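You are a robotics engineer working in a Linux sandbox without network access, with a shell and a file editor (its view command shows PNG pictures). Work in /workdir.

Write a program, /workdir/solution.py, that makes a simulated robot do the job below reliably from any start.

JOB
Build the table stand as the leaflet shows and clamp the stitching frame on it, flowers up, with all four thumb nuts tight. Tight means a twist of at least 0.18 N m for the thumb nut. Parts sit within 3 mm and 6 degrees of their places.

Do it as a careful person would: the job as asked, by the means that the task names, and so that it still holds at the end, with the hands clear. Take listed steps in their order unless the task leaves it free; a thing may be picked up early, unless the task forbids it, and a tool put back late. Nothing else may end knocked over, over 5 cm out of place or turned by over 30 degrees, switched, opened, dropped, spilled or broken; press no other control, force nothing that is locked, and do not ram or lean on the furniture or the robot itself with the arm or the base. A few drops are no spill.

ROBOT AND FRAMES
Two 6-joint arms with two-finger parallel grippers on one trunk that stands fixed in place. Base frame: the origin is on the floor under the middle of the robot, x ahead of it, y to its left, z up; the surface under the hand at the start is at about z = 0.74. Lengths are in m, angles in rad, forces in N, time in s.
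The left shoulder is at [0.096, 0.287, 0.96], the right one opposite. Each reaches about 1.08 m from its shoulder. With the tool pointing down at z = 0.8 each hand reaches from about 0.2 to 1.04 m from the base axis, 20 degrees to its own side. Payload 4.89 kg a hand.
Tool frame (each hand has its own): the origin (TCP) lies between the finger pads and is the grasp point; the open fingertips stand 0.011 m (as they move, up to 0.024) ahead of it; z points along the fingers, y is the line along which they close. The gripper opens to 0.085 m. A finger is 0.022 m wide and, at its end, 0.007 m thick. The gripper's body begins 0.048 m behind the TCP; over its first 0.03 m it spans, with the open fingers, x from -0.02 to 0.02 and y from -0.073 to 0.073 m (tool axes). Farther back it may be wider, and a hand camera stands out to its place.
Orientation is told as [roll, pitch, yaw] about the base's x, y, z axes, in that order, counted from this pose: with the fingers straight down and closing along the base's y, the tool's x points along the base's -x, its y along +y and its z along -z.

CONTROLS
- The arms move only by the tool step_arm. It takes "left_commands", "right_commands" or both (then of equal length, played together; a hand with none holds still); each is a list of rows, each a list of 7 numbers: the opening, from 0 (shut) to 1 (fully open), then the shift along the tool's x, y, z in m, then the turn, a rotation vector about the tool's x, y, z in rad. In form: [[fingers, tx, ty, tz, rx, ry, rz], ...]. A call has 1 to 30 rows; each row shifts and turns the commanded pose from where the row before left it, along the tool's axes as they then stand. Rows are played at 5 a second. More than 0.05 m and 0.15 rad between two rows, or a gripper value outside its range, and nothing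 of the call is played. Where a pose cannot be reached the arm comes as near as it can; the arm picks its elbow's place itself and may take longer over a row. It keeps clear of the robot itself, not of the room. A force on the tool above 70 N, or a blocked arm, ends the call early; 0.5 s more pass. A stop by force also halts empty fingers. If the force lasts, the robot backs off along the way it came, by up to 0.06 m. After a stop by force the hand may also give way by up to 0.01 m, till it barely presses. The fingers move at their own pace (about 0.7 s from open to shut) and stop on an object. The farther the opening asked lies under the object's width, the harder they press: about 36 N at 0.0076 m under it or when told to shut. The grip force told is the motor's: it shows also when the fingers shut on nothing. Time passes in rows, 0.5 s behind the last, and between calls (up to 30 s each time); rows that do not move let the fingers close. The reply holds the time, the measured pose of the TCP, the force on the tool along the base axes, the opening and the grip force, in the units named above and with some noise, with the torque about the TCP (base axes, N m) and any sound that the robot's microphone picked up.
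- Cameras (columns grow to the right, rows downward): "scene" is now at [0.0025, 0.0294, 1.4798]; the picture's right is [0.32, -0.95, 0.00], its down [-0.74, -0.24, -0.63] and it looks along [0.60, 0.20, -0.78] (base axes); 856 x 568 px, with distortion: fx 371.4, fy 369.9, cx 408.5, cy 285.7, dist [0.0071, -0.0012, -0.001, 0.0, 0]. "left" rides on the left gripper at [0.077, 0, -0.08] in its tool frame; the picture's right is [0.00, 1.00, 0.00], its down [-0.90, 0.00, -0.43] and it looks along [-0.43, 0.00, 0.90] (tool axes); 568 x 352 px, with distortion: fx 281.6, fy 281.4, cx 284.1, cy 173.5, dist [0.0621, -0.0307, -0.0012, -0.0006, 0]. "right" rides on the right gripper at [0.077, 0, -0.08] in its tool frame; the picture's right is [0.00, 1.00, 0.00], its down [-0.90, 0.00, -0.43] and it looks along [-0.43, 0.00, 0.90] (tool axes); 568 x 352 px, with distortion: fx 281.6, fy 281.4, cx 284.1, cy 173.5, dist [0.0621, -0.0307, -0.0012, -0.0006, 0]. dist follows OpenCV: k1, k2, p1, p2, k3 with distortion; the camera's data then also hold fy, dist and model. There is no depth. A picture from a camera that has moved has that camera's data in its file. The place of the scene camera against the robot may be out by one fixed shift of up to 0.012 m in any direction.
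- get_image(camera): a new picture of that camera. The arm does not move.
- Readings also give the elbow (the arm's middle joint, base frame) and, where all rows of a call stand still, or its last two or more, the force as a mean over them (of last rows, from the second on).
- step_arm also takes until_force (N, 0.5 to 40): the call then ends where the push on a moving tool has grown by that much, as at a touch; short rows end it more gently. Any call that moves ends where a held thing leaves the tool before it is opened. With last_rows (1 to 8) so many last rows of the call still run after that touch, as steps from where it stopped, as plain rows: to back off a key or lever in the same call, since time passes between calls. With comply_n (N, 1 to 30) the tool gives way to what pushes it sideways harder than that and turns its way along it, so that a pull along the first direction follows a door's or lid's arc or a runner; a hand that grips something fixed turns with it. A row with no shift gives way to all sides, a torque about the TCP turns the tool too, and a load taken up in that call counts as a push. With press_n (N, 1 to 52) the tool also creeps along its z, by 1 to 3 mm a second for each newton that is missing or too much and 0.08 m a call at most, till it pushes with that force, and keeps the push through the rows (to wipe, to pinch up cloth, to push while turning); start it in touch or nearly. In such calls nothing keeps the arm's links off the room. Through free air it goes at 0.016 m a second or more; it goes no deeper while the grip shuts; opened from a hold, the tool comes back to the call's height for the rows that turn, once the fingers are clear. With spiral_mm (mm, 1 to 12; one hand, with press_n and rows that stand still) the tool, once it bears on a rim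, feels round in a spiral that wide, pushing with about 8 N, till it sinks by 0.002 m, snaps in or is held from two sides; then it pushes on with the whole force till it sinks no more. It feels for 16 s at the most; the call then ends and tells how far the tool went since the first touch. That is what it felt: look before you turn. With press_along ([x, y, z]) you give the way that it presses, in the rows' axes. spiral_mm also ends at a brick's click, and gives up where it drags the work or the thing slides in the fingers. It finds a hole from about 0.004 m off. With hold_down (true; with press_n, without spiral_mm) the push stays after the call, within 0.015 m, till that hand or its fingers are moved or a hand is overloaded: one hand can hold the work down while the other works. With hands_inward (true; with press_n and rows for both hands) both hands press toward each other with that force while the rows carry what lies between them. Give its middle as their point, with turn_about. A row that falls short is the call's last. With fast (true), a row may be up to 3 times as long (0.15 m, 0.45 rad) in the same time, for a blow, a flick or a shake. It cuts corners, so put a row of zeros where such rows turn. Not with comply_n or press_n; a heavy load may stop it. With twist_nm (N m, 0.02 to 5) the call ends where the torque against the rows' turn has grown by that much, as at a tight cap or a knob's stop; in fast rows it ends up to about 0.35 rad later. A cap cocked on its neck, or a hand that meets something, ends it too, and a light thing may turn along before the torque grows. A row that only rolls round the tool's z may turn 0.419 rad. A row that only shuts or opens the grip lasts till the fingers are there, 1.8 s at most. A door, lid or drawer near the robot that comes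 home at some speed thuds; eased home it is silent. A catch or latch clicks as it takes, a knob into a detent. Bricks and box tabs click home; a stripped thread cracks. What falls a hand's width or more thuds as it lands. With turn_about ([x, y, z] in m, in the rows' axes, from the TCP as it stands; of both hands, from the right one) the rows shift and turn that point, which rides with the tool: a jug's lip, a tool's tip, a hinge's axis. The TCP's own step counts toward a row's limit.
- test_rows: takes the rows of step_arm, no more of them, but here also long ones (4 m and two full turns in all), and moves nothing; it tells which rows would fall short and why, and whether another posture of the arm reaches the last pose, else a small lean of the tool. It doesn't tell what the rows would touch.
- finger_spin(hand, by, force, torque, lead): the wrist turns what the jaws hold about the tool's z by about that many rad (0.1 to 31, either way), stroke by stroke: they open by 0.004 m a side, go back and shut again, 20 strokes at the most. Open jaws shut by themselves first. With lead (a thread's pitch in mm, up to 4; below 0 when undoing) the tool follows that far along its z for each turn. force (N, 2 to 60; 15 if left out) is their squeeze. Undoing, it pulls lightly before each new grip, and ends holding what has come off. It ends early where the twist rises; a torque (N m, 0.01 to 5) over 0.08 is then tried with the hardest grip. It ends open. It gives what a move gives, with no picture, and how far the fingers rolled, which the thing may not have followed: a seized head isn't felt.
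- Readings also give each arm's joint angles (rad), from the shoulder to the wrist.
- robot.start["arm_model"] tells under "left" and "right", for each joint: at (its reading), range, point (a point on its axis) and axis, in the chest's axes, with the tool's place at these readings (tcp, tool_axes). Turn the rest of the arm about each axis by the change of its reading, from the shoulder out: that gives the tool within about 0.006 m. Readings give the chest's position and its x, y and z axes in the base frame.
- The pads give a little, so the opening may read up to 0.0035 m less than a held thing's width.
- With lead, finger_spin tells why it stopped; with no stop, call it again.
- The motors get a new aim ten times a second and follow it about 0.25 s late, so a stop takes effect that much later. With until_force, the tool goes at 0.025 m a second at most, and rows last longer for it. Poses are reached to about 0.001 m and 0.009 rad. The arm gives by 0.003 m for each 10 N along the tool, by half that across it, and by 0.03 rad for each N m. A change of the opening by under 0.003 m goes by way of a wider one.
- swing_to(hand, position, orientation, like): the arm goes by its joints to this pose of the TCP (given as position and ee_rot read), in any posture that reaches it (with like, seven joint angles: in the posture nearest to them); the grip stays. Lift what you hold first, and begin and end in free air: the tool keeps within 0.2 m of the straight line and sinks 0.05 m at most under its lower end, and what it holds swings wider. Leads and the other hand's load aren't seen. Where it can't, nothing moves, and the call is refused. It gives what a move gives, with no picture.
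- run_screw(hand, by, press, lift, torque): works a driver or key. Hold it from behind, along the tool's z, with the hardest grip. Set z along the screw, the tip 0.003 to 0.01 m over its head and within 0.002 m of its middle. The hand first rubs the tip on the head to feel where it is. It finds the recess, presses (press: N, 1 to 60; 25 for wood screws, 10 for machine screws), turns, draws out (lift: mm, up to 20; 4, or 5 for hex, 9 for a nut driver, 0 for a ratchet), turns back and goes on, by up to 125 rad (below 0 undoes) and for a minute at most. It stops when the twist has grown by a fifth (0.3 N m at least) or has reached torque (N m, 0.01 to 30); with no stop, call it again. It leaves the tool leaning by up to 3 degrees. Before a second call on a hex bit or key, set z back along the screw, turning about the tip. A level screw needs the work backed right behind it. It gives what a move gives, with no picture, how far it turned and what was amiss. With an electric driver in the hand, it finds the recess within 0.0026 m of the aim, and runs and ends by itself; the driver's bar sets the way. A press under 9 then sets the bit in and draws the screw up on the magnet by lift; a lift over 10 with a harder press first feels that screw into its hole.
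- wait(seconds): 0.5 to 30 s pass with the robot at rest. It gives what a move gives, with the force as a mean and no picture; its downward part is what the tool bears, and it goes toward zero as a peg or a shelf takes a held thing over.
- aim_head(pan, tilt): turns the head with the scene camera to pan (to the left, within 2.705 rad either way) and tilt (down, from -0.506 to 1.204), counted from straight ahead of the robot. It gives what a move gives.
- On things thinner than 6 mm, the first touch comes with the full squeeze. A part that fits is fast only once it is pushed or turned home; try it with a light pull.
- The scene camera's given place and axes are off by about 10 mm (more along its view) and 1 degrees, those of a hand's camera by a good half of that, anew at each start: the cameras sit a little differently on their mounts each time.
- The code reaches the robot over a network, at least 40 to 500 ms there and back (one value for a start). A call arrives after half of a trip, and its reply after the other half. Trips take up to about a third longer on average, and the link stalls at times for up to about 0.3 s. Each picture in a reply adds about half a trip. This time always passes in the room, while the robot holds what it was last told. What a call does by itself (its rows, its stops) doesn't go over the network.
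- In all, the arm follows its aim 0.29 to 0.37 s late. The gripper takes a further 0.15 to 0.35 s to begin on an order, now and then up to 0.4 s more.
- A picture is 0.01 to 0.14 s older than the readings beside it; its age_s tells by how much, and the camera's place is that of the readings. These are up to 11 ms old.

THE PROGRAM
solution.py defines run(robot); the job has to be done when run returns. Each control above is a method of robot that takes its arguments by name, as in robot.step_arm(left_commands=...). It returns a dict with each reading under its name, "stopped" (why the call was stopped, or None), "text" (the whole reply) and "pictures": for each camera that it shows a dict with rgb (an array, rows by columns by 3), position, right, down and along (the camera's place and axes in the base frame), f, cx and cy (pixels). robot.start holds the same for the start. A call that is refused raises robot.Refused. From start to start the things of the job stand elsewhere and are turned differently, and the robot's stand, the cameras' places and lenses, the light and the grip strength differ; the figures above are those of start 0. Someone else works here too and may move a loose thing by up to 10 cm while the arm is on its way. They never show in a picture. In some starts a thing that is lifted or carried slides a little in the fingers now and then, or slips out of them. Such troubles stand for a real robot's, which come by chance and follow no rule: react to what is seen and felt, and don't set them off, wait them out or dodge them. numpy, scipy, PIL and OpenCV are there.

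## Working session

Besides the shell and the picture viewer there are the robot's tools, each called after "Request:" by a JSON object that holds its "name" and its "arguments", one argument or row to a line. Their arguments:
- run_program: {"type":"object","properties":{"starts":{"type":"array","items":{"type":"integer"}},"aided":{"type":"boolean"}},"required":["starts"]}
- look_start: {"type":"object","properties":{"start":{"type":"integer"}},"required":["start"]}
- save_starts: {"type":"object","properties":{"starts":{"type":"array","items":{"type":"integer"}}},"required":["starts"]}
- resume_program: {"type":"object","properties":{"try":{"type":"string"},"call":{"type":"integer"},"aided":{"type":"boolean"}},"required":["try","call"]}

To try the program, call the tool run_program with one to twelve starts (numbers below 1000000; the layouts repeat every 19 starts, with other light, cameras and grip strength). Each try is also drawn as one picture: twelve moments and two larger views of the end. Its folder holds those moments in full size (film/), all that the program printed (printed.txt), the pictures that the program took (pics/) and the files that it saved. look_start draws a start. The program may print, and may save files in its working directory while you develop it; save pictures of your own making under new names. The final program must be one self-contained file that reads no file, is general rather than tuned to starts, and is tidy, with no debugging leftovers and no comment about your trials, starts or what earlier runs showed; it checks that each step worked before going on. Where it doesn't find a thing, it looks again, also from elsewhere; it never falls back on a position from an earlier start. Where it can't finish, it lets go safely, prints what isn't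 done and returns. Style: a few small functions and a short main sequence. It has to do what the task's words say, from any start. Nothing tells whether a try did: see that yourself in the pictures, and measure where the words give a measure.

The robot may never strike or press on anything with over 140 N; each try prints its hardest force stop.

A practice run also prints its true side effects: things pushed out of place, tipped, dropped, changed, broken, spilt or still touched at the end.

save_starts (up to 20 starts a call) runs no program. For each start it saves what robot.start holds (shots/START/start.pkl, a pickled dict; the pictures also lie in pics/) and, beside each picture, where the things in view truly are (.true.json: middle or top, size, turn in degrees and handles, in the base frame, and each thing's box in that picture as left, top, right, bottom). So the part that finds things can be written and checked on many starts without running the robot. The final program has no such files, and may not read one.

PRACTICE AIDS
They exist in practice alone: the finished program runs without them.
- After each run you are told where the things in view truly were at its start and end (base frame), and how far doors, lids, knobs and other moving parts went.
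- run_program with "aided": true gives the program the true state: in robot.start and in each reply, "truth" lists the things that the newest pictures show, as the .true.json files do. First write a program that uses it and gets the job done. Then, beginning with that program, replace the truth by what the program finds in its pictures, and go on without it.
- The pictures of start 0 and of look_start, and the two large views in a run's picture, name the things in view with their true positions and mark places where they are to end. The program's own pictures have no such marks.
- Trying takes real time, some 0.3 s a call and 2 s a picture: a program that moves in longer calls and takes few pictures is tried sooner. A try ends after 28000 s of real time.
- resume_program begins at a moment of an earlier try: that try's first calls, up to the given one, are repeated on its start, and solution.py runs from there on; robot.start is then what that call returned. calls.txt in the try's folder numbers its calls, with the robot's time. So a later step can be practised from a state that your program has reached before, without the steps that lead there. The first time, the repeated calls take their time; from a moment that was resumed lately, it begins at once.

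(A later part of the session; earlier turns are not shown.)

```bash
cd /workdir && cat src/g_job.py build.py ed.py lg.sh rd.py t5.py t7.py
```

```text
# ---------------------------------------------------------------- picking and putting

def misfit(part, T):
    """How far the part is from this pose: its shift in metres and its turn in radians."""
    turn = turn_of(inv(T) @ part.T)
    return norm(part.middle - Thing(part.kind, T).middle), norm(turn[:2] if part.kind in ROUND else turn)


def sighted(thing, view, firm, loose, others=(), frame=None, trust=1.2):
    """The thing as the picture shows it, and how well. It is given the looser spread only where that fits clearly better."""
    def fitted(T, spread):
        seen = fit(Thing(thing.kind, T), [view], spread, others, (10, 6, 4, 3, 2, 2), frame)
        return likeness(seen, [view], others), seen

    held, about = fitted(thing.T, firm), pose(thing.middle) if frame is None else frame
    changes = [(0, 0)] if held[0] > 0.6 or frame is None else itertools.product((0, 0.005, 0.01), (0, -0.2, 0.2))
    starts = (shifted(about, -UP * slide) @ pose(turn=(0, pitch, 0)) @ inv(about) @ thing.T for slide, pitch in changes)
    free = max((fitted(T, loose) for T in starts), key=lambda pair: pair[0])
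    log('     firm', round(held[0], 2), pp(inv(about) @ held[1].T @ inv(thing.T) @ about), 'free', round(free[0], 2), pp(inv(about) @ free[1].T @ inv(thing.T) @ about))
    dev_fit(thing, held[1], free[1], others)  # dev
    return free if free[0] > trust * held[0] else held


def measure(bench, part, view):
    """Correct a lying part's pose by a close picture; True if it was about right."""
    spin, tilt = 0.2 * (part.kind not in ROUND or lean_of(part.T) > 0.2), 0.06 * (part.kind == 'card')
    log('  seen')
    score, seen = sighted(part, view, (0.004, 0.004, 0, tilt, tilt, spin), (0.004, 0.004, 0.002, 0.1, 0.1, spin), bench.known(part))
    if score < 0.35:
        raise Setback(f'the {part.kind} is not where it was')
    shift, turn = misfit(seen, part.T)
    part.move_to(seen.T)
    return shift < 0.004 and turn < 0.08


def pick(bench, part, move):
    """Look at the part from close by, grip it and lift it off."""
    arm = bench.use(move.arm)
    arm.opening = move.opening
    arm.travel(backed(part.T @ move.hold, 0.075), bench.known())
    if not measure(bench, part, arm.look()):
        arm.move(backed(part.T @ move.hold, 0.075))
        measure(bench, part, arm.look())
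    T = part.T @ move.hold
    arm.move(backed(T, 0.05), T, until_force=8)
    miss = (inv(T) @ arm.tool)[:3, 3] * (1, 0, 1)
    arm.grip(0)
    log('  gripped', round(float(arm.width) * 1000, 1), 'of', move.width * 1000, 'miss', miss * 1000, arm.force, arm.time)
    if not max(move.width - 0.004, 0.0007) < arm.width < move.width + 0.003:
        raise Setback(f'the {part.kind} is not in the grip')
    bench.held, part.on = part, None
    arm.load, arm.gripped = Thing(part.kind, inv(move.hold @ pose(miss))), float(arm.width)
    arm.move(shifted(arm.aim, UP * 0.03), step=0.011)


def measure_in_hand(arm, view, trust=1.2):
    """Correct where the held part sits in the fingers; gives it as it stands in the room."""
    roll = 0.04 if arm.load.kind == 'frame' else 0.002
    log('  in hand')
    score, held = sighted(arm.carried(view.tool), view, (0.002, 0.0002, 0, roll, 0, 0.003), (0.002, 0.0002, 0.002, roll, 0.05, 0.003),
                          (), view.tool, trust)
    if score < 0.35:
        raise Setback(f'the {held.kind} is not seen in the hand')
    arm.load.move_to(inv(view.tool) @ held.T)
    return held


def measure_stand(bench, view, held):
    """Correct the stand's pose by the board and what is plugged into it."""
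    firm = [bench.board] + [t for t in bench.known() if t.on is bench.board and PARTS[t.kind].base == 'board']
    others = [thing for thing in bench.known() if thing not in firm] + [held]
    stand = Thing('board', bench.board.T, joined([(t.shape, inv(bench.board.T) @ t.T) for t in firm], 0.004))
    fit(stand, [view], (0.001, 0.001, 0, 0, 0, 0.005), others, (6, 4, 3, 2, 2))
    score = likeness(stand, [view], others)
    log('  stand', round(score, 2), len(view.shown(stand, others)), pp(inv(bench.board.T) @ stand.T, 2))
    if score < 0.35:
        raise Setback('the stand is not where it was')
    bench.shift(bench.board, stand.T)


def peck(arm, T, depth):
    """Feel for the opening round where it was seen, with the tool to end at T; gives the pose at which it is found."""
    arm.move(shifted(T, UP * (depth + 0.003)), step=0.01)
    force, torque, wide = arm.force, arm.torque, arm.load.shape.radius > 0.1
    for k in range(9):
        here = shifted(T, 0.0005 * np.sqrt(k) * level(2.4 * k))
        above, below = (shifted(here, UP * (depth + z)) for z in (0.003, -0.0052))
        arm.play([above] * 2 * (k > 0) + arm.between(above, below, 0.003) + [below] * 2)
        push, twist = arm.force[2] - force[2], norm(arm.torque - torque)
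        log('    peck', k, pp(pose(-T[:3, 3]) @ arm.tool @ inv(T) @ pose(T[:3, 3]), 2), 'F', arm.force - force, 'M', arm.torque - torque, arm.time)
        if arm.stopped:
            raise Setback(f'the {arm.side} arm was stopped: {arm.stopped}')
        sunk = T[2, 3] + depth - arm.tool[2, 3]
        if push < 3 and twist < 0.12 if wide else push < 2.5 or sunk > 0.001 + push / 3300:
            return here
        arm.play([above])


def lower(arm, T):
    """Lower the load till it sits with the tool at T; False if it sticks higher up."""
    for force in (10, 20):
        arm.play(arm.between(arm.aim, shifted(T, -0.0015 * UP), 0.003) + [shifted(T, -0.0015 * UP)] * 2, until_force=force)
        log('    lower', pp(pose(-T[:3, 3]) @ arm.tool @ inv(T) @ pose(T[:3, 3]), 2), arm.force, arm.torque, arm.time)
        if arm.tool[2, 3] < T[2, 3] + (0.002 if force == 10 else 0.004):
            return True
    return False


def screw_on(arm, T, depth):
    """Set the nut on the stud and turn it down till it is tight."""
    arm.move(shifted(T, UP * (depth + 0.003)), step=0.01)
    force = arm.force
    arm.play([shifted(T, UP * (depth - z)) for z in (0, 0.002, 0.002, 0.002)])
    log('    on stud', (arm.tool - T)[:3, 3] * 1000, arm.force - force)
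    for _ in range(5):
        reply = arm.note(arm.robot.finger_spin(hand=arm.side, by=31, force=15, torque=0.26, lead=1))
        arm.take_up()
        log('    spin', (arm.tool - T)[:3, 3] * 1000, arm.force, arm.torque, arm.width, arm.time, arm.stopped, tail(reply))
        if arm.stopped or 'stopped' in reply['text']:
            break
    return arm.width > 0.02


def let_go(bench, T, on=None):
    """Leave the held part at this pose and draw back."""
    arm, part = bench.arm, bench.held
    part.move_to(T)
    arm.load, bench.held, part.on = None, None, on
    arm.grip(max(arm.gripped + 0.008, arm.width))
    arm.move(backed(arm.aim, 0.025), backed(arm.aim, 0.085), step=0.03)


def put(bench, place):
    """Fit the held part into its place on the stand, and see that it sits there."""
    arm, part = bench.arm, bench.held
    depth = PARTS[part.kind].depth / 1000

    def seated():
        return bench.board.T @ place @ inv(arm.load.T)

    arm.travel(shifted(seated(), UP * (depth + 0.015)), bench.known())
    for round_ in range(3):
        view = arm.look()
        measure_stand(bench, view, measure_in_hand(arm, view, 1.0 if round_ else 1.2))
        if part.kind == 'thumb nut':
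            if screw_on(arm, seated(), depth):
                break
            raise Setback('the nut did not take')
        T = peck(arm, seated(), depth)
        if T is not None and lower(arm, T):
            break
        arm.move(shifted(seated(), UP * (depth + 0.015)), step=0.01)
    else:
        raise Setback(f'the {part.kind} does not go in')
    goal = bench.board.T @ place
    let_go(bench, goal, bench.board)
    spin = 0.1 * (part.kind not in ROUND)
    log('  placed', arm.time)
    score, seen = sighted(part, arm.look(), (0.002, 0.002, 0, 0, 0, spin), (0.002, 0.002, 0.003, 0.05, 0.05, spin), bench.known(part))


def plan_set_down(bench, part, goals):
    """A move to a bare place of the table from which the part can go on to one of the goals, or None."""
    things, height = bench.known(part), bench.board.T[2, 3]
    for rest, spot in itertools.product(PARTS[part.kind].rests[:-1] or [(0, 0)], bench.spots[:5]):
        stops = [pose((*spot, 0), UP * yaw) @ resting(part.kind, rest, height) for yaw in np.arange(12) * np.pi / 6]
        stops = [T for T in stops if all(Thing(part.kind, T).gap_to(thing) > 0.01 for thing in things)]
        while stops and (move := plan_move(bench.arms, part, np.array(stops), things)):
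            if plan_move(bench.arms, Thing(part.kind, move.goal), goals, things):
                return move
            stops = [T for T in stops if not np.allclose(T, move.goal)]


def set_down(bench, goal):
    """Put the held part on the table."""
    arm = bench.arm
    arm.travel(shifted(goal @ inv(arm.load.T), UP * 0.02), bench.known())
    measure_in_hand(arm, arm.look())
    T = goal @ inv(arm.load.T)
    arm.play(arm.between(arm.aim, shifted(T, UP * 0.004), 0.005) + [shifted(T, UP * z / 1000) for z in range(3, -5, -1)], until_force=4)
    let_go(bench, goal)


def choose(bench, kind, place):
    """The part of this kind that is easiest to move, its move, and whether that ends at the place or on the table."""
    goals = alike(kind, bench.board.T @ place)
    parts = [thing for thing in bench.known() if thing.kind == kind and thing.on is not bench.board]
    moves = [(part, move) for part in parts if (move := plan_move(bench.arms, part, goals, bench.known()))]
    if moves:
        return *min(moves, key=lambda pair: pair[1].cost), True
    for part in parts:
        if move := plan_set_down(bench, part, goals):
            return part, move, False
    raise Setback(f'no {kind} can be taken')


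def recover(bench, kind):
    """After a setback: free the hand from where it is, and look at the place again."""
    arm = bench.arm
    arm.note(arm.robot.wait(seconds=1))
    arm.take_up()
    if arm.load and arm.width > 0.6 * arm.gripped:
        arm.move(shifted(arm.aim, UP * 0.04), step=0.01)
    else:
        if bench.held:
            bench.lose(bench.held)
        arm.load = bench.held = None
        arm.grip(min(max(arm.opening, arm.width + 0.008), 0.085))
        arm.move(backed(arm.aim, 0.06), step=0.02)
    bench.look_again(kind)


def mount(bench, kind, place):
    """Take one part of this kind to this place of the stand, by way of the table if it needs another grip."""
    for _ in range(7):
        try:
            if not bench.held:
                part, move, direct = choose(bench, kind, place)
                goal = inv(bench.board.T) @ move.goal
                log(kind, pp(place, 0), direct, round(move.cost, 2), move.arm.side, pp(part.T), pp(inv(move.hold)), round(move.opening, 3), '' if direct else pp(move.goal))
                pick(bench, part, move)
            if direct:
                return put(bench, goal)
            set_down(bench, move.goal)
        except Setback as setback:
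            log('SETBACK', str(setback)[:150], bench.arm.time)
            recover(bench, kind)
    raise Setback(f'the {kind} could not be fitted')


def run(robot):
    robot = dev_start(robot)  # dev
    bench = Bench(robot)
    if not dev_restore(bench):  # dev
        bench.get_to_know()
    for kind, places in STEPS:
        for place in sorted(places, key=lambda T: -norm((bench.board.T @ T)[:3, 3] - bench.arms[0].foot)):
            if any(t.on is bench.board and t.kind == kind and norm((bench.board.T @ place - t.T)[:3, 3]) < 0.02 for t in bench.all): continue  # dev
            dev_save(bench, kind)  # dev
            if kind == STOP_AT: return  # dev
            try:
                mount(bench, kind, place)
            except Setback as setback:
                dev_save(bench, kind)  # dev
                return print('not done:', setback)
    dev_save(bench, kind)  # dev
    bench.use()
import glob,sys,re
src=''.join(open(f).read() for f in sorted(glob.glob('/workdir/src/[a-z]_*.py')))
args=dict(a.split('=',1) for a in sys.argv[1:] if '=' in a)
if 'final' in sys.argv:
    src=''.join(l for l in src.splitlines(True) if not l.rstrip().endswith('# dev') and not l.lstrip().startswith('log('))
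else:
    src=src.replace("[], [0, 0], None, None  # dev","[], [0, 0], %r, %r  # dev"%(args.get('stop'),args.get('resume')))
compile(src,'solution.py','exec'); open('/workdir/solution.py','w').write(src); print(len(src.splitlines()),'lines')
def sub(f,a,b):
    f='/workdir/src/'+f if '/' not in f else f
    s=open(f).read(); assert s.count(a)==1,(f,a,s.count(a)); open(f,'w').write(s.replace(a,b))
def cut(f,a,b,new):
    f='/workdir/src/'+f; s=open(f).read(); i=s.index(a); j=s.index(b,i) if b else len(s); open(f,'w').write(s[:i]+new+s[j:])
#!/bin/bash
# lg.sh run from to : filtered log
grep -v "   mount \|   miss \|   pic \|   travel \|^  review\|^  board" runs/$1/log.txt | awk 'f||/^====/{f=1;print}' | sed 's/np.float64//g; s/stopped in row/row/; s/the force on the tool changed by as much as was asked; the commanded/UF/' | cut -c1-${4:-190} | sed -n "${2:-1},${3:-400}p"
from dev import *
import dev
class R: pass
def bench_at(run,call=None):
    r=R(); r.start=pickle.load(open(run+'/st/start.pkl','rb')); b=Bench(r)
    fs=sorted(glob.glob(run+'/st/[0-9]*.pkl')); f=[f for f in fs if call is None or int(f[-8:-4])<=call][-1]; dev_restore(b,f); return b
def view_of(b,run,n):
    p,w=pickle.load(open(run+'/st/p%03d.pkl'%n,'rb'))
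    side=min(b.arms,key=lambda a:abs(a.camera.K[0,0]-p['f'])+abs(a.camera.K[0,2]-p['cx'])+(0 if p.get('name',a.side)==a.side else 9)) if 'side' not in p else b.arms[p['side']!='left']
    return View(p,side.camera,w)
from dev import *
class R: pass
for i in map(int,sys.argv[1:]):
    o,s=load(i); r=R(); r.start=s; b=Bench(r); dev_restore(b,'v/bench%d.pkl'%i); t0=time.time(); line=[]
    show=lambda m,p:'%s%.1f%s'%(m.arm.side[0].upper(),m.cost,'' if max(lean_of(p.T@m.hold),lean_of(m.goal@m.hold))<.1 else '/%d,%d'%(np.degrees(lean_of(p.T@m.hold)),np.degrees(lean_of(m.goal@m.hold))))
    for kind,gs in STEPS:
        line.append(kind.split()[-1][:4])
        for g in sorted(gs,key=lambda T:-norm((b.board.T@T)[:3,3]-b.arms[0].foot)):
            goals=alike(kind,b.board.T@g); parts=[t for t in b.known() if t.kind==kind and t.on is not b.board]
            for _ in range(2):
                m,p=min(((m,p) for p in parts if (m:=plan_move(b.arms,p,goals,b.known()))),key=lambda x:x[0].cost,default=(None,None))
                if m: line.append(show(m,p)); p.move_to(m.goal); p.on=b.board; break
                m,p=next(((m,p) for p in parts if (m:=plan_set_down(b,p,goals))),(None,None))
                if not m: line.append('NONE'); break
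                line.append('via(%s %d)'%(show(m,p),np.degrees(np.arccos(m.goal[2,2])))); p.move_to(m.goal)
    print(i,' '.join(line),'t',round(time.time()-t0),flush=True)
# offline: replay saved survey pictures through Bench, then plan everything
import dev
from dev import *
class R: pass
dev.LOG.append(open('v/t7.txt','w'))
for i in map(int,sys.argv[1:]):
    o,s=load(i); r=R(); r.start=s; b=Bench(r); t0=time.time()
    pics=lambda arm,tag:[View(p,arm.camera,.085) for t,side,p,_ in o if t==tag and side==arm.side]
    b.survey=lambda arm:pics(arm,'survey'); b.circle=lambda arm,p:pics(arm,'calib'); log('START',i)
    b.get_to_know(); line=['lost',str([t.kind for t in b.lost]),'spots',str(len(b.spots)),'t%d'%(time.time()-t0)]; t0=time.time()
    pickle.dump(([(t.T, t.on and b.all.index(t.on), t in b.lost) for t in b.all], b.spots, [(a.aim, a.opening, a.parked, a.camera.fix, a.camera.tints) for a in b.arms], 0), open('v/bench%d.pkl'%i,'wb'))
    NAME={'frame':'stitching frame','dish':'needle dish','leg':'stand leg','card':'stitch chart card'}
    for t in b.known():
        c=[q for q in truth(i) if q['name']==NAME.get(t.kind,t.kind)]
        if c and (e:=min(norm((t.middle-q['centre'])[:2]) for q in c))>.003: line.append('%s off %d'%(t.kind,e*1000))
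    print(i,*line,flush=True)
```

View /workdir/start0/pics/000_scene.png

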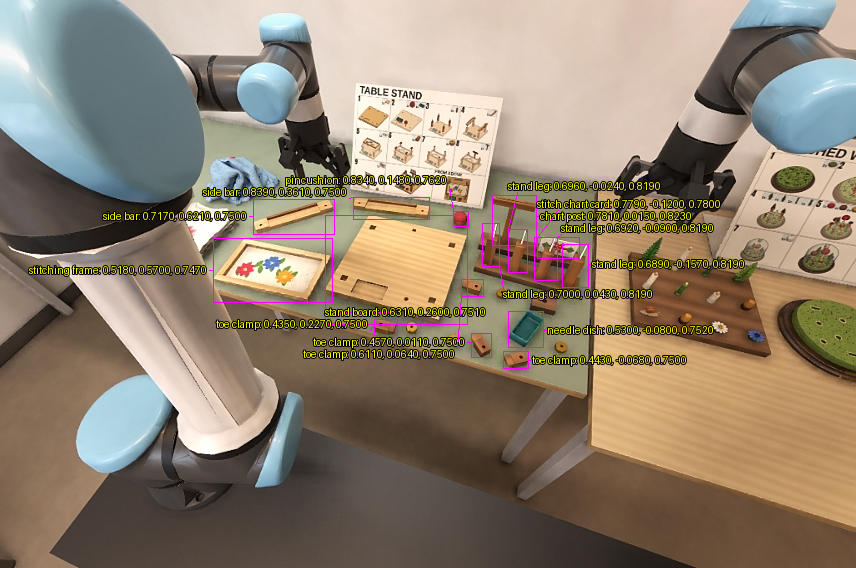

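```bash
cd /workdir && python build.py && ls runs | tail -5
```

```text
1248 lines
010_start8
011_start0
011_start13
011_start5
011_start8
```

Request:
{"name": "run_program", "arguments": {
  "starts": [0,5,8,13,3,7]
}}

```text
start 0: the program ran to its end; ended at 1329 s after 336 calls; force stops 0; side effects: none; picture: runs/012_start0/film.png
truly, at the start (base frame, m): stand board middle [0.631, 0.26, 0.751], turned -90.0 degrees; stand leg middle [0.7, 0.043, 0.819], turned -93.0 degrees; toe clamp middle [0.435, 0.227, 0.75], turned 1.0 degrees; stand leg middle [0.696, -0.024, 0.819], turned -93.0 degrees; toe clamp middle [0.457, 0.011, 0.75], turned 134.0 degrees; stand leg middle [0.692, -0.09, 0.819], turned -93.0 degrees; toe clamp middle [0.611, 0.064, 0.75], turned 176.0 degrees; stand leg middle [0.689, -0.157, 0.819], turned -93.0 degrees; toe clamp middle [0.443, -0.068, 0.75], turned -149.0 degrees; side bar middle [0.717, 0.621, 0.75], turned 44.0 degrees; side bar middle [0.839, 0.361, 0.75], turned 7.0 degrees; stitching frame middle [0.518, 0.57, 0.747], turned -87.0 degrees; needle dish middle [0.53, -0.08, 0.752], turned 158.0 degrees; pincushion middle [0.834, 0.148, 0.762], turned 87.0 degrees; chart post middle [0.781, 0.015, 0.823], turned -90.0 degrees; stitch chart card middle [0.779, -0.12, 0.78], turned -90.0 degrees
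truly, at the end (base frame, m): stand board middle [0.631, 0.26, 0.751], turned -90.0 degrees; stand leg middle [0.728, 0.375, 0.821], turned 89.0 degrees; toe clamp middle [0.716, 0.375, 0.878], turned -90.0 degrees; stand leg middle [0.728, 0.145, 0.821], turned 179.0 degrees; toe clamp middle [0.545, 0.145, 0.878], turned 90.0 degrees; stand leg middle [0.534, 0.145, 0.821], turned 179.0 degrees; toe clamp middle [0.545, 0.375, 0.878], turned 93.0 degrees; stand leg middle [0.534, 0.375, 0.821], turned 89.0 degrees; toe clamp middle [0.716, 0.145, 0.878], turned -89.0 degrees; side bar middle [0.631, 0.38, 0.862], turned 90.0 degrees; side bar middle [0.631, 0.14, 0.862], turned -90.0 degrees; stitching frame middle [0.631, 0.261, 0.871], turned -90.0 degrees; needle dish middle [0.519, 0.301, 0.768], turned -90.0 degrees; pincushion middle [0.519, 0.205, 0.771], turned -22.0 degrees; chart post middle [0.753, 0.26, 0.825], turned 90.0 degrees; stitch chart card middle [0.753, 0.26, 0.924], turned -90.0 degrees

start 5: the program ran to its end; ended at 1997 s after 625 calls; force stops 0; side effects: none; picture: runs/012_start5/film.png
truly, at the start (base frame, m): stand board middle [0.59, 0.226, 0.751], turned -90.0 degrees; stand leg middle [0.649, 0.017, 0.819], turned -89.0 degrees; toe clamp middle [0.476, 0.028, 0.75], turned -58.0 degrees; stand leg middle [0.65, -0.05, 0.819], turned -89.0 degrees; toe clamp middle [0.388, 0.088, 0.75], turned -22.0 degrees; stand leg middle [0.651, -0.116, 0.819], turned -89.0 degrees; toe clamp middle [0.518, -0.222, 0.75], turned -110.0 degrees; stand leg middle [0.652, -0.183, 0.819], turned -89.0 degrees; toe clamp middle [0.802, -0.033, 0.75], turned -146.0 degrees; side bar middle [0.62, 0.513, 0.75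], turned -8.0 degrees; side bar middle [0.846, 0.533, 0.75], turned -73.0 degrees; stitching frame middle [0.484, 0.534, 0.747], turned -95.0 degrees; needle dish middle [0.574, -0.057, 0.752], turned -86.0 degrees; pincushion middle [0.419, -0.115, 0.762], turned 90.0 degrees; chart post middle [0.728, -0.043, 0.823], turned -88.0 degrees; stitch chart card middle [0.731, -0.178, 0.78], turned -88.0 degrees
truly, at the end (base frame, m): stand board middle [0.59, 0.226, 0.751], turned -90.0 degrees; stand leg middle [0.494, 0.11, 0.821], turned 89.0 degrees; toe clamp middle [0.505, 0.111, 0.878], turned 94.0 degrees; toe clamp middle [0.676, 0.112, 0.878], turned -93.0 degrees; toe clamp middle [0.675, 0.343, 0.878], turned -96.0 degrees; stand leg middle [0.492, 0.34, 0.821], turned 91.0 degrees; toe clamp middle [0.503, 0.341, 0.878], turned 93.0 degrees; side bar middle [0.591, 0.105, 0.862], turned -90.0 degrees; side bar middle [0.59, 0.345, 0.862], turned 90.0 degrees; stitching frame middle [0.59, 0.225, 0.871], turned -90.0 degrees; needle dish middle [0.478, 0.265, 0.768], turned 90.0 degrees; pincushion middle [0.478, 0.17, 0.771], turned -14.0 degrees; chart post middle [0.728, -0.043, 0.823], turned -88.0 degrees; stitch chart card middle [0.731, -0.178, 0.78], turned -88.0 degrees; thumb nut middle [0.693, 0.339, 0.912], turned 17.0 degrees; thumb nut middle [0.686, 0.342, 0.896], turned 87.0 degrees
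not done: the thumb nut could not be fitted

start 8: the program ran to its end; ended at 2024 s after 635 calls; force stops 0; side effects: none; picture: runs/012_start8/film.png
truly, at the start (base frame, m): stand board middle [0.546, 0.116, 0.751], turned -92.0 degrees; stand leg middle [0.647, -0.112, 0.819], turned -90.0 degrees; toe clamp middle [0.552, -0.138, 0.75], turned -127.0 degrees; stand leg middle [0.647, -0.179, 0.819], turned -90.0 degrees; toe clamp middle [0.843, -0.222, 0.75], turned 174.0 degrees; stand leg middle [0.646, -0.245, 0.819], turned -90.0 degrees; toe clamp middle [0.573, -0.327, 0.75], turned -160.0 degrees; stand leg middle [0.646, -0.312, 0.819], turned -90.0 degrees; toe clamp middle [0.416, -0.36, 0.75], turned 46.0 degrees; side bar middle [0.647, 0.431, 0.75], turned -4.0 degrees; side bar middle [0.833, 0.453, 0.75], turned -90.0 degrees; stitching frame middle [0.505, 0.44, 0.747], turned -89.0 degrees; needle dish middle [0.809, 0.022, 0.752], turned 104.0 degrees; pincushion middle [0.807, -0.143, 0.762], turned 76.0 degrees; chart post middle [0.731, -0.135, 0.823], turned -90.0 degrees; stitch chart card middle [0.729, -0.27, 0.78], turned -90.0 degrees
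truly, at the end (base frame, m): stand board middle [0.546, 0.116, 0.751], turned -92.0 degrees; toe clamp middle [0.627, -0.002, 0.878], turned -93.0 degrees; toe clamp middle [0.456, 0.004, 0.878], turned 89.0 degrees; stand leg middle [0.454, 0.235, 0.821], turned 86.0 degrees; toe clamp middle [0.464, 0.233, 0.878], turned 85.0 degrees; stand leg middle [0.445, 0.005, 0.821], turned -3.0 degrees; toe clamp middle [0.637, 0.229, 0.878], turned -93.0 degrees; side bar middle [0.542, -0.004, 0.862], turned -92.0 degrees; side bar middle [0.551, 0.235, 0.862], turned 88.0 degrees; stitching frame middle [0.546, 0.116, 0.871], turned 88.0 degrees; needle dish middle [0.436, 0.159, 0.768], turned -92.0 degrees; pincushion middle [0.432, 0.065, 0.771], turned -30.0 degrees; chart post middle [0.668, 0.111, 0.825], turned 88.0 degrees; stitch chart card middle [0.729, -0.27, 0.78], turned -90.0 degrees; thumb nut middle [0.648, 0.227, 0.896], turned -49.0 degrees; thumb nut middle [0.454, 0.235, 0.896], turned -71.0 degrees
not done: the card could not be fitted

start 13: the program ran to its end; ended at 780 s after 339 calls; force stops 0; side effects: fs cushion is still touched; picture: runs/012_start13/film.png
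truly, at the start (base frame, m): stand board middle [0.687, 0.217, 0.751], turned -91.0 degrees; stand leg middle [0.755, 0.005, 0.819], turned -89.0 degrees; toe clamp middle [0.56, 0.027, 0.75], turned 33.0 degrees; stand leg middle [0.756, -0.062, 0.819], turned -89.0 degrees; toe clamp middle [0.684, 0.041, 0.75], turned -90.0 degrees; stand leg middle [0.758, -0.128, 0.819], turned -89.0 degrees; toe clamp middle [0.582, -0.095, 0.75], turned 89.0 degrees; stand leg middle [0.759, -0.195, 0.819], turned -89.0 degrees; toe clamp middle [0.499, 0.035, 0.75], turned -151.0 degrees; side bar middle [0.729, 0.51, 0.75], turned 1.0 degrees; side bar middle [0.911, 0.543, 0.75], turned -108.0 degrees; stitching frame middle [0.594, 0.517, 0.747], turned -90.0 degrees; needle dish middle [0.669, -0.048, 0.752], turned -106.0 degrees; pincushion middle [0.976, -0.065, 0.762], turned -90.0 degrees; chart post middle [0.833, -0.022, 0.823], turned -90.0 degrees; stitch chart card middle [0.831, -0.157, 0.78], turned -90.0 degrees
truly, at the end (base frame, m): stand board middle [0.687, 0.217, 0.751], turned -91.0 degrees; stand leg middle [0.755, 0.005, 0.819], turned -89.0 degrees; toe clamp middle [0.56, 0.027, 0.75], turned 33.0 degrees; stand leg middle [0.756, -0.062, 0.819], turned -89.0 degrees; toe clamp middle [0.684, 0.041, 0.75], turned -90.0 degrees; stand leg middle [0.758, -0.128, 0.819], turned -89.0 degrees; toe clamp middle [0.582, -0.095, 0.75], turned 89.0 degrees; stand leg middle [0.759, -0.195, 0.819], turned -89.0 degrees; toe clamp middle [0.499, 0.035, 0.75], turned -151.0 degrees; side bar middle [0.729, 0.51, 0.75], turned 1.0 degrees; side bar middle [0.911, 0.543, 0.75], turned -108.0 degrees; stitching frame middle [0.594, 0.517, 0.747],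 turned -90.0 degrees; needle dish middle [0.576, 0.26, 0.768], turned 89.0 degrees; pincushion middle [0.637, 0.138, 0.949], turned -138.0 degrees; chart post middle [0.833, -0.022, 0.823], turned -90.0 degrees; stitch chart card middle [0.831, -0.157, 0.78], turned -90.0 degrees
not done: the pincushion could not be fitted

start 3: the program ran to its end; ended at 1755 s after 523 calls; force stops 0; side effects: none; picture: runs/012_start3/film.png
truly, at the start (base frame, m): stand board middle [0.68, 0.306, 0.751], turned -93.0 degrees; stand leg middle [0.703, 0.083, 0.819], turned -89.0 degrees; toe clamp middle [0.518, 0.106, 0.75], turned -95.0 degrees; stand leg middle [0.705, 0.016, 0.819], turned -89.0 degrees; toe clamp middle [0.564, -0.03, 0.75], turned -147.0 degrees; stand leg middle [0.707, -0.05, 0.819], turned -89.0 degrees; toe clamp middle [0.489, 0.167, 0.75], turned 30.0 degrees; stand leg middle [0.709, -0.117, 0.819], turned -89.0 degrees; toe clamp middle [0.627, -0.106, 0.75], turned -103.0 degrees; side bar middle [0.666, 0.619, 0.75], turned 176.0 degrees; side bar middle [0.902, 0.582, 0.75], turned 123.0 degrees; stitching frame middle [0.532, 0.621, 0.747], turned -96.0 degrees; needle dish middle [0.618, 0.069, 0.752], turned -81.0 degrees; pincushion middle [0.629, -0.03, 0.769], turned 101.0 degrees; chart post middle [0.808, 0.054, 0.823], turned -88.0 degrees; stitch chart card middle [0.811, -0.081, 0.78], turned -88.0 degrees
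truly, at the end (base frame, m): stand board middle [0.68, 0.306, 0.751], turned -93.0 degrees; stand leg middle [0.77, 0.185, 0.821], turned 175.0 degrees; toe clamp middle [0.587, 0.195, 0.878], turned 85.0 degrees; toe clamp middle [0.772, 0.417, 0.878], turned -94.0 degrees; stand leg middle [0.576, 0.197, 0.821], turned 175.0 degrees; toe clamp middle [0.6, 0.426, 0.878], turned 88.0 degrees; stand leg middle [0.589, 0.426, 0.821], turned 85.0 degrees; side bar middle [0.673, 0.186, 0.862], turned -93.0 degrees; side bar middle [0.686, 0.425, 0.862], turned 87.0 degrees; stitching frame middle [0.68, 0.306, 0.871], turned -93.0 degrees; needle dish middle [0.569, 0.353, 0.768], turned -93.0 degrees; pincushion middle [0.565, 0.257, 0.771], turned -95.0 degrees; stitch chart card middle [0.811, -0.081, 0.78], turned -88.0 degrees; thumb nut middle [0.576, 0.197, 0.896], turned -177.0 degrees; thumb nut middle [0.783, 0.415, 0.896], turned -87.0 degrees; thumb nut middle [0.589, 0.426, 0.896], turned 102.0 degrees
not done: the card could not be fitted

start 7: the program ran to its end; ended at 1950 s after 555 calls; force stops 0; side effects: none; picture: runs/012_start7/film.png
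truly, at the start (base frame, m): stand board middle [0.618, 0.254, 0.751], turned 5.0 degrees; stand leg middle [0.657, 0.053, 0.819], turned -90.0 degrees; toe clamp middle [0.473, 0.014, 0.75], turned -95.0 degrees; stand leg middle [0.657, -0.014, 0.819], turned -90.0 degrees; toe clamp middle [0.408, 0.052, 0.75], turned -45.0 degrees; stand leg middle [0.657, -0.08, 0.819], turned -90.0 degrees; toe clamp middle [0.483, -0.043, 0.75], turned -60.0 degrees; stand leg middle [0.657, -0.147, 0.819], turned -90.0 degrees; toe clamp middle [0.529, -0.175, 0.75], turned 103.0 degrees; side bar middle [0.608, 0.577, 0.75], turned 171.0 degrees; side bar middle [0.727, 0.584, 0.75], turned 178.0 degrees; stitching frame middle [0.473, 0.579, 0.747], turned -87.0 degrees; needle dish middle [0.586, 0.007, 0.752], turned 92.0 degrees; pincushion middle [0.875, -0.019, 0.762], turned 0.0 degrees; chart post middle [0.741, 0.007, 0.823], turned -93.0 degrees; stitch chart card middle [0.732, -0.127, 0.78], turned -93.0 degrees
truly, at the end (base frame, m): stand board middle [0.618, 0.254, 0.751], turned 6.0 degrees; stand leg middle [0.742, 0.169, 0.821], turned -176.0 degrees; toe clamp middle [0.512, 0.157, 0.878], turned -175.0 degrees; stand leg middle [0.513, 0.146, 0.821], turned 94.0 degrees; toe clamp middle [0.496, 0.328, 0.878], turned 8.0 degrees; stand leg middle [0.723, 0.361, 0.821], turned -175.0 degrees; toe clamp middle [0.724, 0.35, 0.878], turned 7.0 degrees; stand leg middle [0.494, 0.339, 0.821], turned 95.0 degrees; toe clamp middle [0.741, 0.18, 0.878], turned -174.0 degrees; side bar middle [0.498, 0.242, 0.862], turned -174.0 degrees; side bar middle [0.737, 0.265, 0.862], turned 6.0 degrees; stitching frame middle [0.617, 0.254, 0.871], turned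 6.0 degrees; needle dish middle [0.59, 0.139, 0.768], turned 6.0 degrees; pincushion middle [0.683, 0.148, 0.771], turned 80.0 degrees; chart post middle [0.741, 0.007, 0.823], turned -93.0 degrees; stitch chart card middle [0.732, -0.127, 0.78], turned -93.0 degrees
not done: the thumb nut could not be fitted
```

View /workdir/runs/012_start0/film.png

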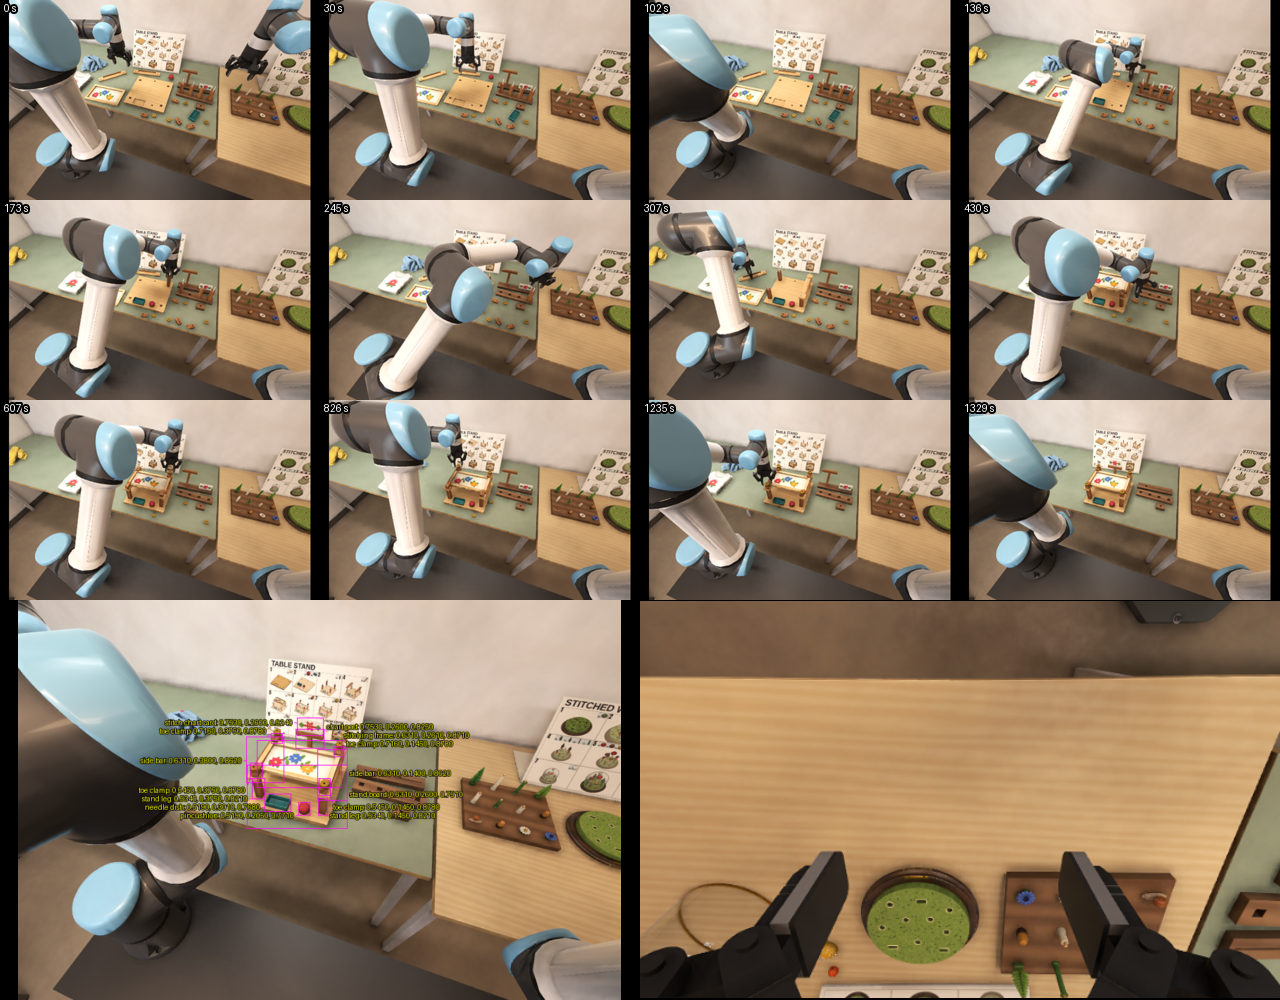

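```bash
cd /workdir && ./lg.sh 012_start0 1 400 170 | awk 'f||/^side bar/{f=1;print}' | grep -v "^     firm\|^  in hand\|^  seen\|^====" | head -130; tail -20 runs/012_start0/printed.txt | cut -c1-400
```

```text
side bar [120.0, 0.0, 112.0, 0.0, 0.0, 0.0] True 0.29 left [839.8, 360.9, 739.1, 0.0, 0.0, 6.6] [-15.0, -0.0, 25.8, 180.0, 0.0, -90.0] 0.057 
  gripped 39.0 of 39.0 miss [-1.94  0.    1.03] [-0.4  0.   0.6] 281.8
  stand 0.83 285 [-0.14, 0.24, 0.0, 0.0, 0.0, -0.0]
    peck 0 [-0.62, 0.08, 39.1, -0.25, -0.0, 0.22] F [ 0.3 -1.   0.4] M [-0.02 -0.04 -0.02] 291.6
    lower [-0.62, 0.18, -0.0, -0.25, -0.0, 0.22] [-0.2 -0.4 -0.1] [-0.01 -0.09  0.  ] 295.4
  placed 298.5
side bar [-120.0, 0.0, 112.0, 0.0, 0.0, 180.0] True 0.29 left [717.5, 621.8, 739.1, 0.0, 0.0, 43.9] [-15.0, 0.0, 25.8, 180.0, 0.0, 90.0] 0.057 
  gripped 39.0 of 39.0 miss [-0.51 -0.   -0.57] [0.8 0.  0.5] 308.7
  stand 0.78 229 [0.75, -0.11, 0.0, 0.0, 0.0, -0.09]
    peck 0 [-0.46, -0.03, 37.8, 0.23, -0.12, 0.1] F [ 0.3 -0.8 -0.2] M [-0.03 -0.03  0.04] 317.4
    lower [-0.26, -0.23, -0.0, 0.23, -0.17, 0.1] [ 0.6 -0.4 -0.5] [-0.02 -0.07  0.01] 321.3
  placed 324.3
frame [0.0, 0.0, 124.0, 0.0, 0.0, 0.0] True 0.15 left [518.5, 570.7, 739.1, 0.0, 0.0, -86.8] [-40.0, 67.0, 29.4, 180.0, 0.0, 180.0] 0.034 
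  gripped 16.0 of 16.0 miss [ 0.04  0.   -1.4 ] [ 0.1 -0.2 -0.4] 334.0
  stand 0.62 290 [0.14, -0.13, 0.0, 0.0, 0.0, 0.03]
    peck 0 [0.4, 0.09, 2.9, 0.0, -0.04, -0.07] F [-0.2  0.9  0.9] M [ 0.02 -0.01 -0.01] 342.8
    lower [0.0, 0.39, 0.2, 0.0, 0.08, -0.19] [ 0.6 -0.5  2.5] [-0.02  0.1  -0.05] 344.2
  placed 347.2
toe clamp [115.0, 86.0, 128.0, 0.0, 0.0, 0.0] True 0.3 left [443.5, -68.3, 739.1, 0.0, 0.0, -149.2] [9.0, -0.0, 29.1, 180.0, 0.0, -90.0] 0.042 
  gripped 23.8 of 24.0 miss [1.31 0.   0.09] [0.  0.9 0.1] 357.8
  stand 0.55 74 [-0.74, -0.49, 0.0, 0.0, 0.0, 0.11]
    peck 0 [0.3, 0.05, 21.8, -0.17, 0.4, 0.29] F [-0.2 -1.3 -0.8] M [-0.03 -0.03  0.01] 366.5
    lower [-0.3, -0.35, -0.1, -0.11, 0.11, 0.29] [1.4 0.1 4.7] [ 0.05 -0.07  0.  ] 369.1
  placed 372.7
toe clamp [-115.0, 86.0, 128.0, 0.0, 0.0, 0.0] True 0.3 left [435.1, 226.6, 739.1, 0.0, 0.0, 1.4] [9.0, -0.0, 29.1, 180.0, 0.0, -90.0] 0.042 
  gripped 23.8 of 24.0 miss [ 1.4   0.   -0.01] [-0.3 -0.4  0.4] 383.9
  stand 0.51 71 [0.3, 0.0, 0.0, 0.0, 0.0, -0.08]
    peck 0 [-0.05, -0.0, 22.5, 0.01, -0.17, 0.18] F [ 0.2  0.2 -0.4] M [-0.03  0.02 -0.01] 393.9
    lower [-0.85, -0.3, 0.3, 0.12, -0.17, 0.18] [ 0.8 -0.5  3.2] [0.06 0.06 0.01] 396.6
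  placed 399.5
toe clamp [115.0, -86.0, 128.0, 0.0, 0.0, 180.0] True 0.3 left [457.2, 10.2, 739.1, 0.0, 0.0, 134.3] [-9.0, 0.0, 29.1, 180.0, 0.0, 90.0] 0.042 
  gripped 24.0 of 24.0 miss [0.07 0.   0.79] [-0.1  0.  -0.1] 410.1
  stand 0.73 522 [-0.33, 0.41, 0.0, 0.0, 0.0, 0.09]
    peck 0 [-0.1, 0.18, 20.1, 0.24, -0.0, -0.14] F [ 0.9  0.1 -0.2] M [-0.01 -0.05  0.01] 418.5
    lower [0.9, 0.38, -0.0, 0.12, -0.0, -0.09] [0.1 0.3 5. ] [-0.05  0.04  0.05] 421.2
  placed 424.7
toe clamp [-115.0, -86.0, 128.0, 0.0, 0.0, 180.0] True 0.3 left [611.9, 63.6, 739.1, 0.0, 0.0, 176.5] [-9.0, 0.0, 29.1, 180.0, 0.0, 90.0] 0.042 
  gripped 24.1 of 24.0 miss [0.28 0.   0.09] [-0.4  0.7  0.8] 435.4
  stand 0.7 498 [0.37, -0.13, 0.0, 0.0, 0.0, -0.06]
    peck 0 [0.18, 0.26, 26.5, -0.27, -0.4, 0.19] F [ 0.  -1.9 11.7] M [-0.02 -0.05  0.  ] 445.0
    peck 1 [-0.12, 0.16, 22.4, -0.16, -0.23, 0.19] F [ 0.2 -0.6 -0.3] M [ 0.01 -0.06 -0.03] 447.9
    lower [0.35, 0.52, 0.2, -0.16, -0.23, 0.19] [0.  0.8 1.6] [ 0.03 -0.01  0.  ] 450.6
  placed 453.5
thumb nut [115.0, 97.0, 148.0, 0.0, 0.0, 0.0] True 0.29 left [452.0, 68.6, 739.1, 0.0, 0.0, -14.7] [-0.0, -0.0, 29.0, 180.0, 0.0, -90.0] 0.043 
  gripped 25.8 of 25.5 miss [ 1.59 -0.    0.5 ] [-0.4 -0.3  0.2] 468.9
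  stand 0.82 90 [-0.4, -0.13, 0.0, 0.0, 0.0, 0.03]
    on stud [0.26 0.15 6.1 ] [-1.  -0.4  4.1]
    spin [ 1.56 -0.95  4.2 ] [ 0.5 -0.2  0. ] [-0.01  0.01  0.02] 0.0384 543.5 None ['fingers rolled: 18.326', 'strokes: 7']
    spin [ 1.86 -0.65  2.4 ] [-0.1  0.1  0.2] [ 0.   -0.02 -0.02] 0.0386 606.8 None ['fingers rolled: 15.708', 'strokes: 6']
    spin [ 1.86 -0.35  2.5 ] [-0.3 -0.2  1.1] [-0.01 -0.02  0.02] 0.0386 631.4 the twist at the wrist rose to the torque asked for ['fingers rolled: 2.269', 'strokes: 3',
  placed 633.9
thumb nut [-115.0, 97.0, 148.0, 0.0, 0.0, 0.0] True 0.29 left [614.7, -10.3, 739.1, 0.0, 0.0, -0.9] [-0.0, -0.0, 29.0, 180.0, 0.0, -90.0] 0.043 
  gripped 0.0 of 25.5 miss [-0.27  0.    1.5 ] [-0.4  0.3  0.5] 649.1
SETBACK the thumb nut is not in the grip 649.1
  search thumb nut 2 [(0.73, [594.0, 88.0, 739.0, 0.0, 0.0, 9.0])]
thumb nut [-115.0, 97.0, 148.0, 0.0, 0.0, 0.0] True 0.29 left [505.9, -157.9, 739.1, 0.0, 0.0, -2.6] [-0.0, -0.0, 29.0, 180.0, 0.0, -90.0] 0.043 
  gripped 26.2 of 25.5 miss [-0.16 -0.   -0.6 ] [ 0.1 -0.1  0.1] 687.9
  stand 0.8 72 [0.0, -0.61, 0.0, 0.0, 0.0, -0.04]
    on stud [ 0.06 -0.84  6.3 ] [0.5 0.6 0.3]
    spin [-0.04  0.06  4.4 ] [-0.6  0.   0.3] [ 0.01  0.01 -0.02] 0.0388 761.7 None ['fingers rolled: 18.5', 'strokes: 7']
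    spin [-0.34 -0.04  2.7 ] [0.3 0.  0.5] [-0.01 -0.02  0.01] 0.0388 825.6 None ['fingers rolled: 15.708', 'strokes: 6']
    spin [ 0.56 -0.54  2.8 ] [-0.4 -0.8  0.3] [-0.02  0.   -0.03] 0.0388 850.0 the twist at the wrist rose to the torque asked for ['fingers rolled: 1.85', 'strokes: 3', 
  placed 852.6
thumb nut [115.0, -97.0, 148.0, 0.0, 0.0, 0.0] True 0.29 left [452.2, 169.6, 739.1, 0.0, 0.0, 4.8] [-0.0, 0.0, 29.0, 180.0, 0.0, 150.0] 0.043 
  gripped 25.5 of 25.5 miss [ 1.07  0.   -1.6 ] [ 0.9  0.3 -0.4] 865.8
  stand 0.73 498 [-0.37, 1.0, 0.0, 0.0, 0.0, 0.03]
    on stud [ 0.27 -0.26  6.  ] [0.  0.7 2.6]
    spin [ 1.07 -1.46  4.7 ] [0.9 1.  0.7] [0.01 0.   0.01] 0.0381 938.4 None ['fingers rolled: 18.326', 'strokes: 7']
    spin [ 0.97 -1.86  3.3 ] [-0.3  0.1 -0.3] [0.05 0.03 0.04] 0.0391 1001.8 None ['fingers rolled: 15.708', 'strokes: 6']
    spin [ 1.47 -1.86  3.6 ] [0.3 0.8 0.2] [0.01 0.02 0.01] 0.0385 1026.6 the twist at the wrist rose to the torque asked for ['fingers rolled: 1.85', 'strokes: 3', 'stop
  placed 1029.3
thumb nut [-115.0, -97.0, 148.0, 0.0, 0.0, 0.0] False 0.71 left [594.4, 87.7, 739.1, 0.0, 0.0, 8.8] [2.3, 0.0, 30.3, 168.0, 0.0, -90.0] 0.043 [904.0, 634.0, 739.1, 0.0, 0
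  gripped 26.0 of 25.5 miss [ 0.51  0.   -1.51] [-0.4 -0.5  0.5] 1067.2
   stopped row 12 (left hand): UF  [-0.3  0.5  0.8] [900.1, 631.8, 770.6, -179.9, 12.1, -150.1] 0.026
thumb nut [-115.0, -97.0, 148.0, 0.0, 0.0, 0.0] True 0.58 left [904.0, 634.0, 739.1, 0.0, 0.0, -60.0] [0.0, 0.0, 29.0, -180.0, 0.0, 105.0] 0.043 
  gripped 25.9 of 25.5 miss [-0.96  0.    0.5 ] [-0.7  0.9  0.3] 1094.6
  stand 0.65 457 [0.46, -0.39, 0.0, 0.0, 0.0, -0.01]
    on stud [ 0.14 -1.31  5.8 ] [0.  1.1 2. ]
    spin [-1.26 -0.91  2.8 ] [ 0.3  0.5 -0.3] [-0.01  0.02 -0.02] 0.0389 1172.4 None ['fingers rolled: 18.5', 'strokes: 7']
    spin [-0.36 -0.21  1.2 ] [ 0.8  0.1 -0.4] [ 0.02 -0.01  0.  ] 0.0389 1234.5 None ['fingers rolled: 15.708', 'strokes: 6']
    spin [-0.36 -0.11  1.  ] [ 0.3  0.1 -0.1] [-0.02 -0.01  0.02] 0.0389 1259.6 the twist at the wrist rose to the torque asked for ['fingers rolled: 1.85', 'strokes: 3',
  placed 1262.2
chart post [0.0, 122.0, 7.0, 0.0, 0.0, 0.0] True 0.48 left [782.2, 15.4, 744.1, 0.0, 0.0, -90.0] [-31.0, -0.0, 164.7, 180.0, -12.0, 0.0] 0.032 
  gripped 13.8 of 14.0 miss [-0.87 -0.   -0.72] [0.2 0.9 0.8] 1273.4
  stand 0.81 82 [-0.43, -0.06, 0.0, 0.0, 0.0, 0.08]
    peck 0 [-0.09, 0.01, 13.08, -0.03, 0.12, 0.0] F [ 0.  -0.2  3.1] M [-0.08  0.11 -0.03] 1286.7
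    peck 1 [-0.09, 0.41, 13.08, -0.08, 0.0, -0.02] F [-1.2 -0.1  4.6] M [-0.09  0.06  0.04] 1289.7
    peck 2 [0.21, -0.49, 9.98, 0.09, 0.12, 0.0] F [ 0.5 -0.6 -0.4] M [ 0.03  0.05 -0.01] 1292.6
    lower [0.44, -0.28, -0.12, 0.2, 0.0, -0.02] [-0.9  0.6  3. ] [0.02 0.08 0.03] 1294.5
  placed 1297.8
card [0.0, 122.0, 152.0, 0.0, 0.0, 0.0] True 1.29 left [779.1, -119.8, 747.1, 0.0, 0.0, -90.4] [-11.2, -0.0, 68.6, 180.0, -12.0, 0.0] 0.019 
  gripped 1.7 of 1.5 miss [-0.61  0.   -0.63] [-0.1 -0.3  0.2] 1310.8
  stand 0.8 194 [0.75, 0.11, 0.0, 0.0, 0.0, -0.04]
    peck 0 [-1.5, -0.01, 6.67, -0.03, -0.08, -0.19] F [0.4 0.1 1.9] M [-0.01  0.04 -0.05] 1319.7
    lower [-1.4, 0.49, 0.27, 0.31, -0.25, -0.27] [0.1 0.6 2.9] [0.16 0.02 0.03] 1321.4
  placed 1324.5
```

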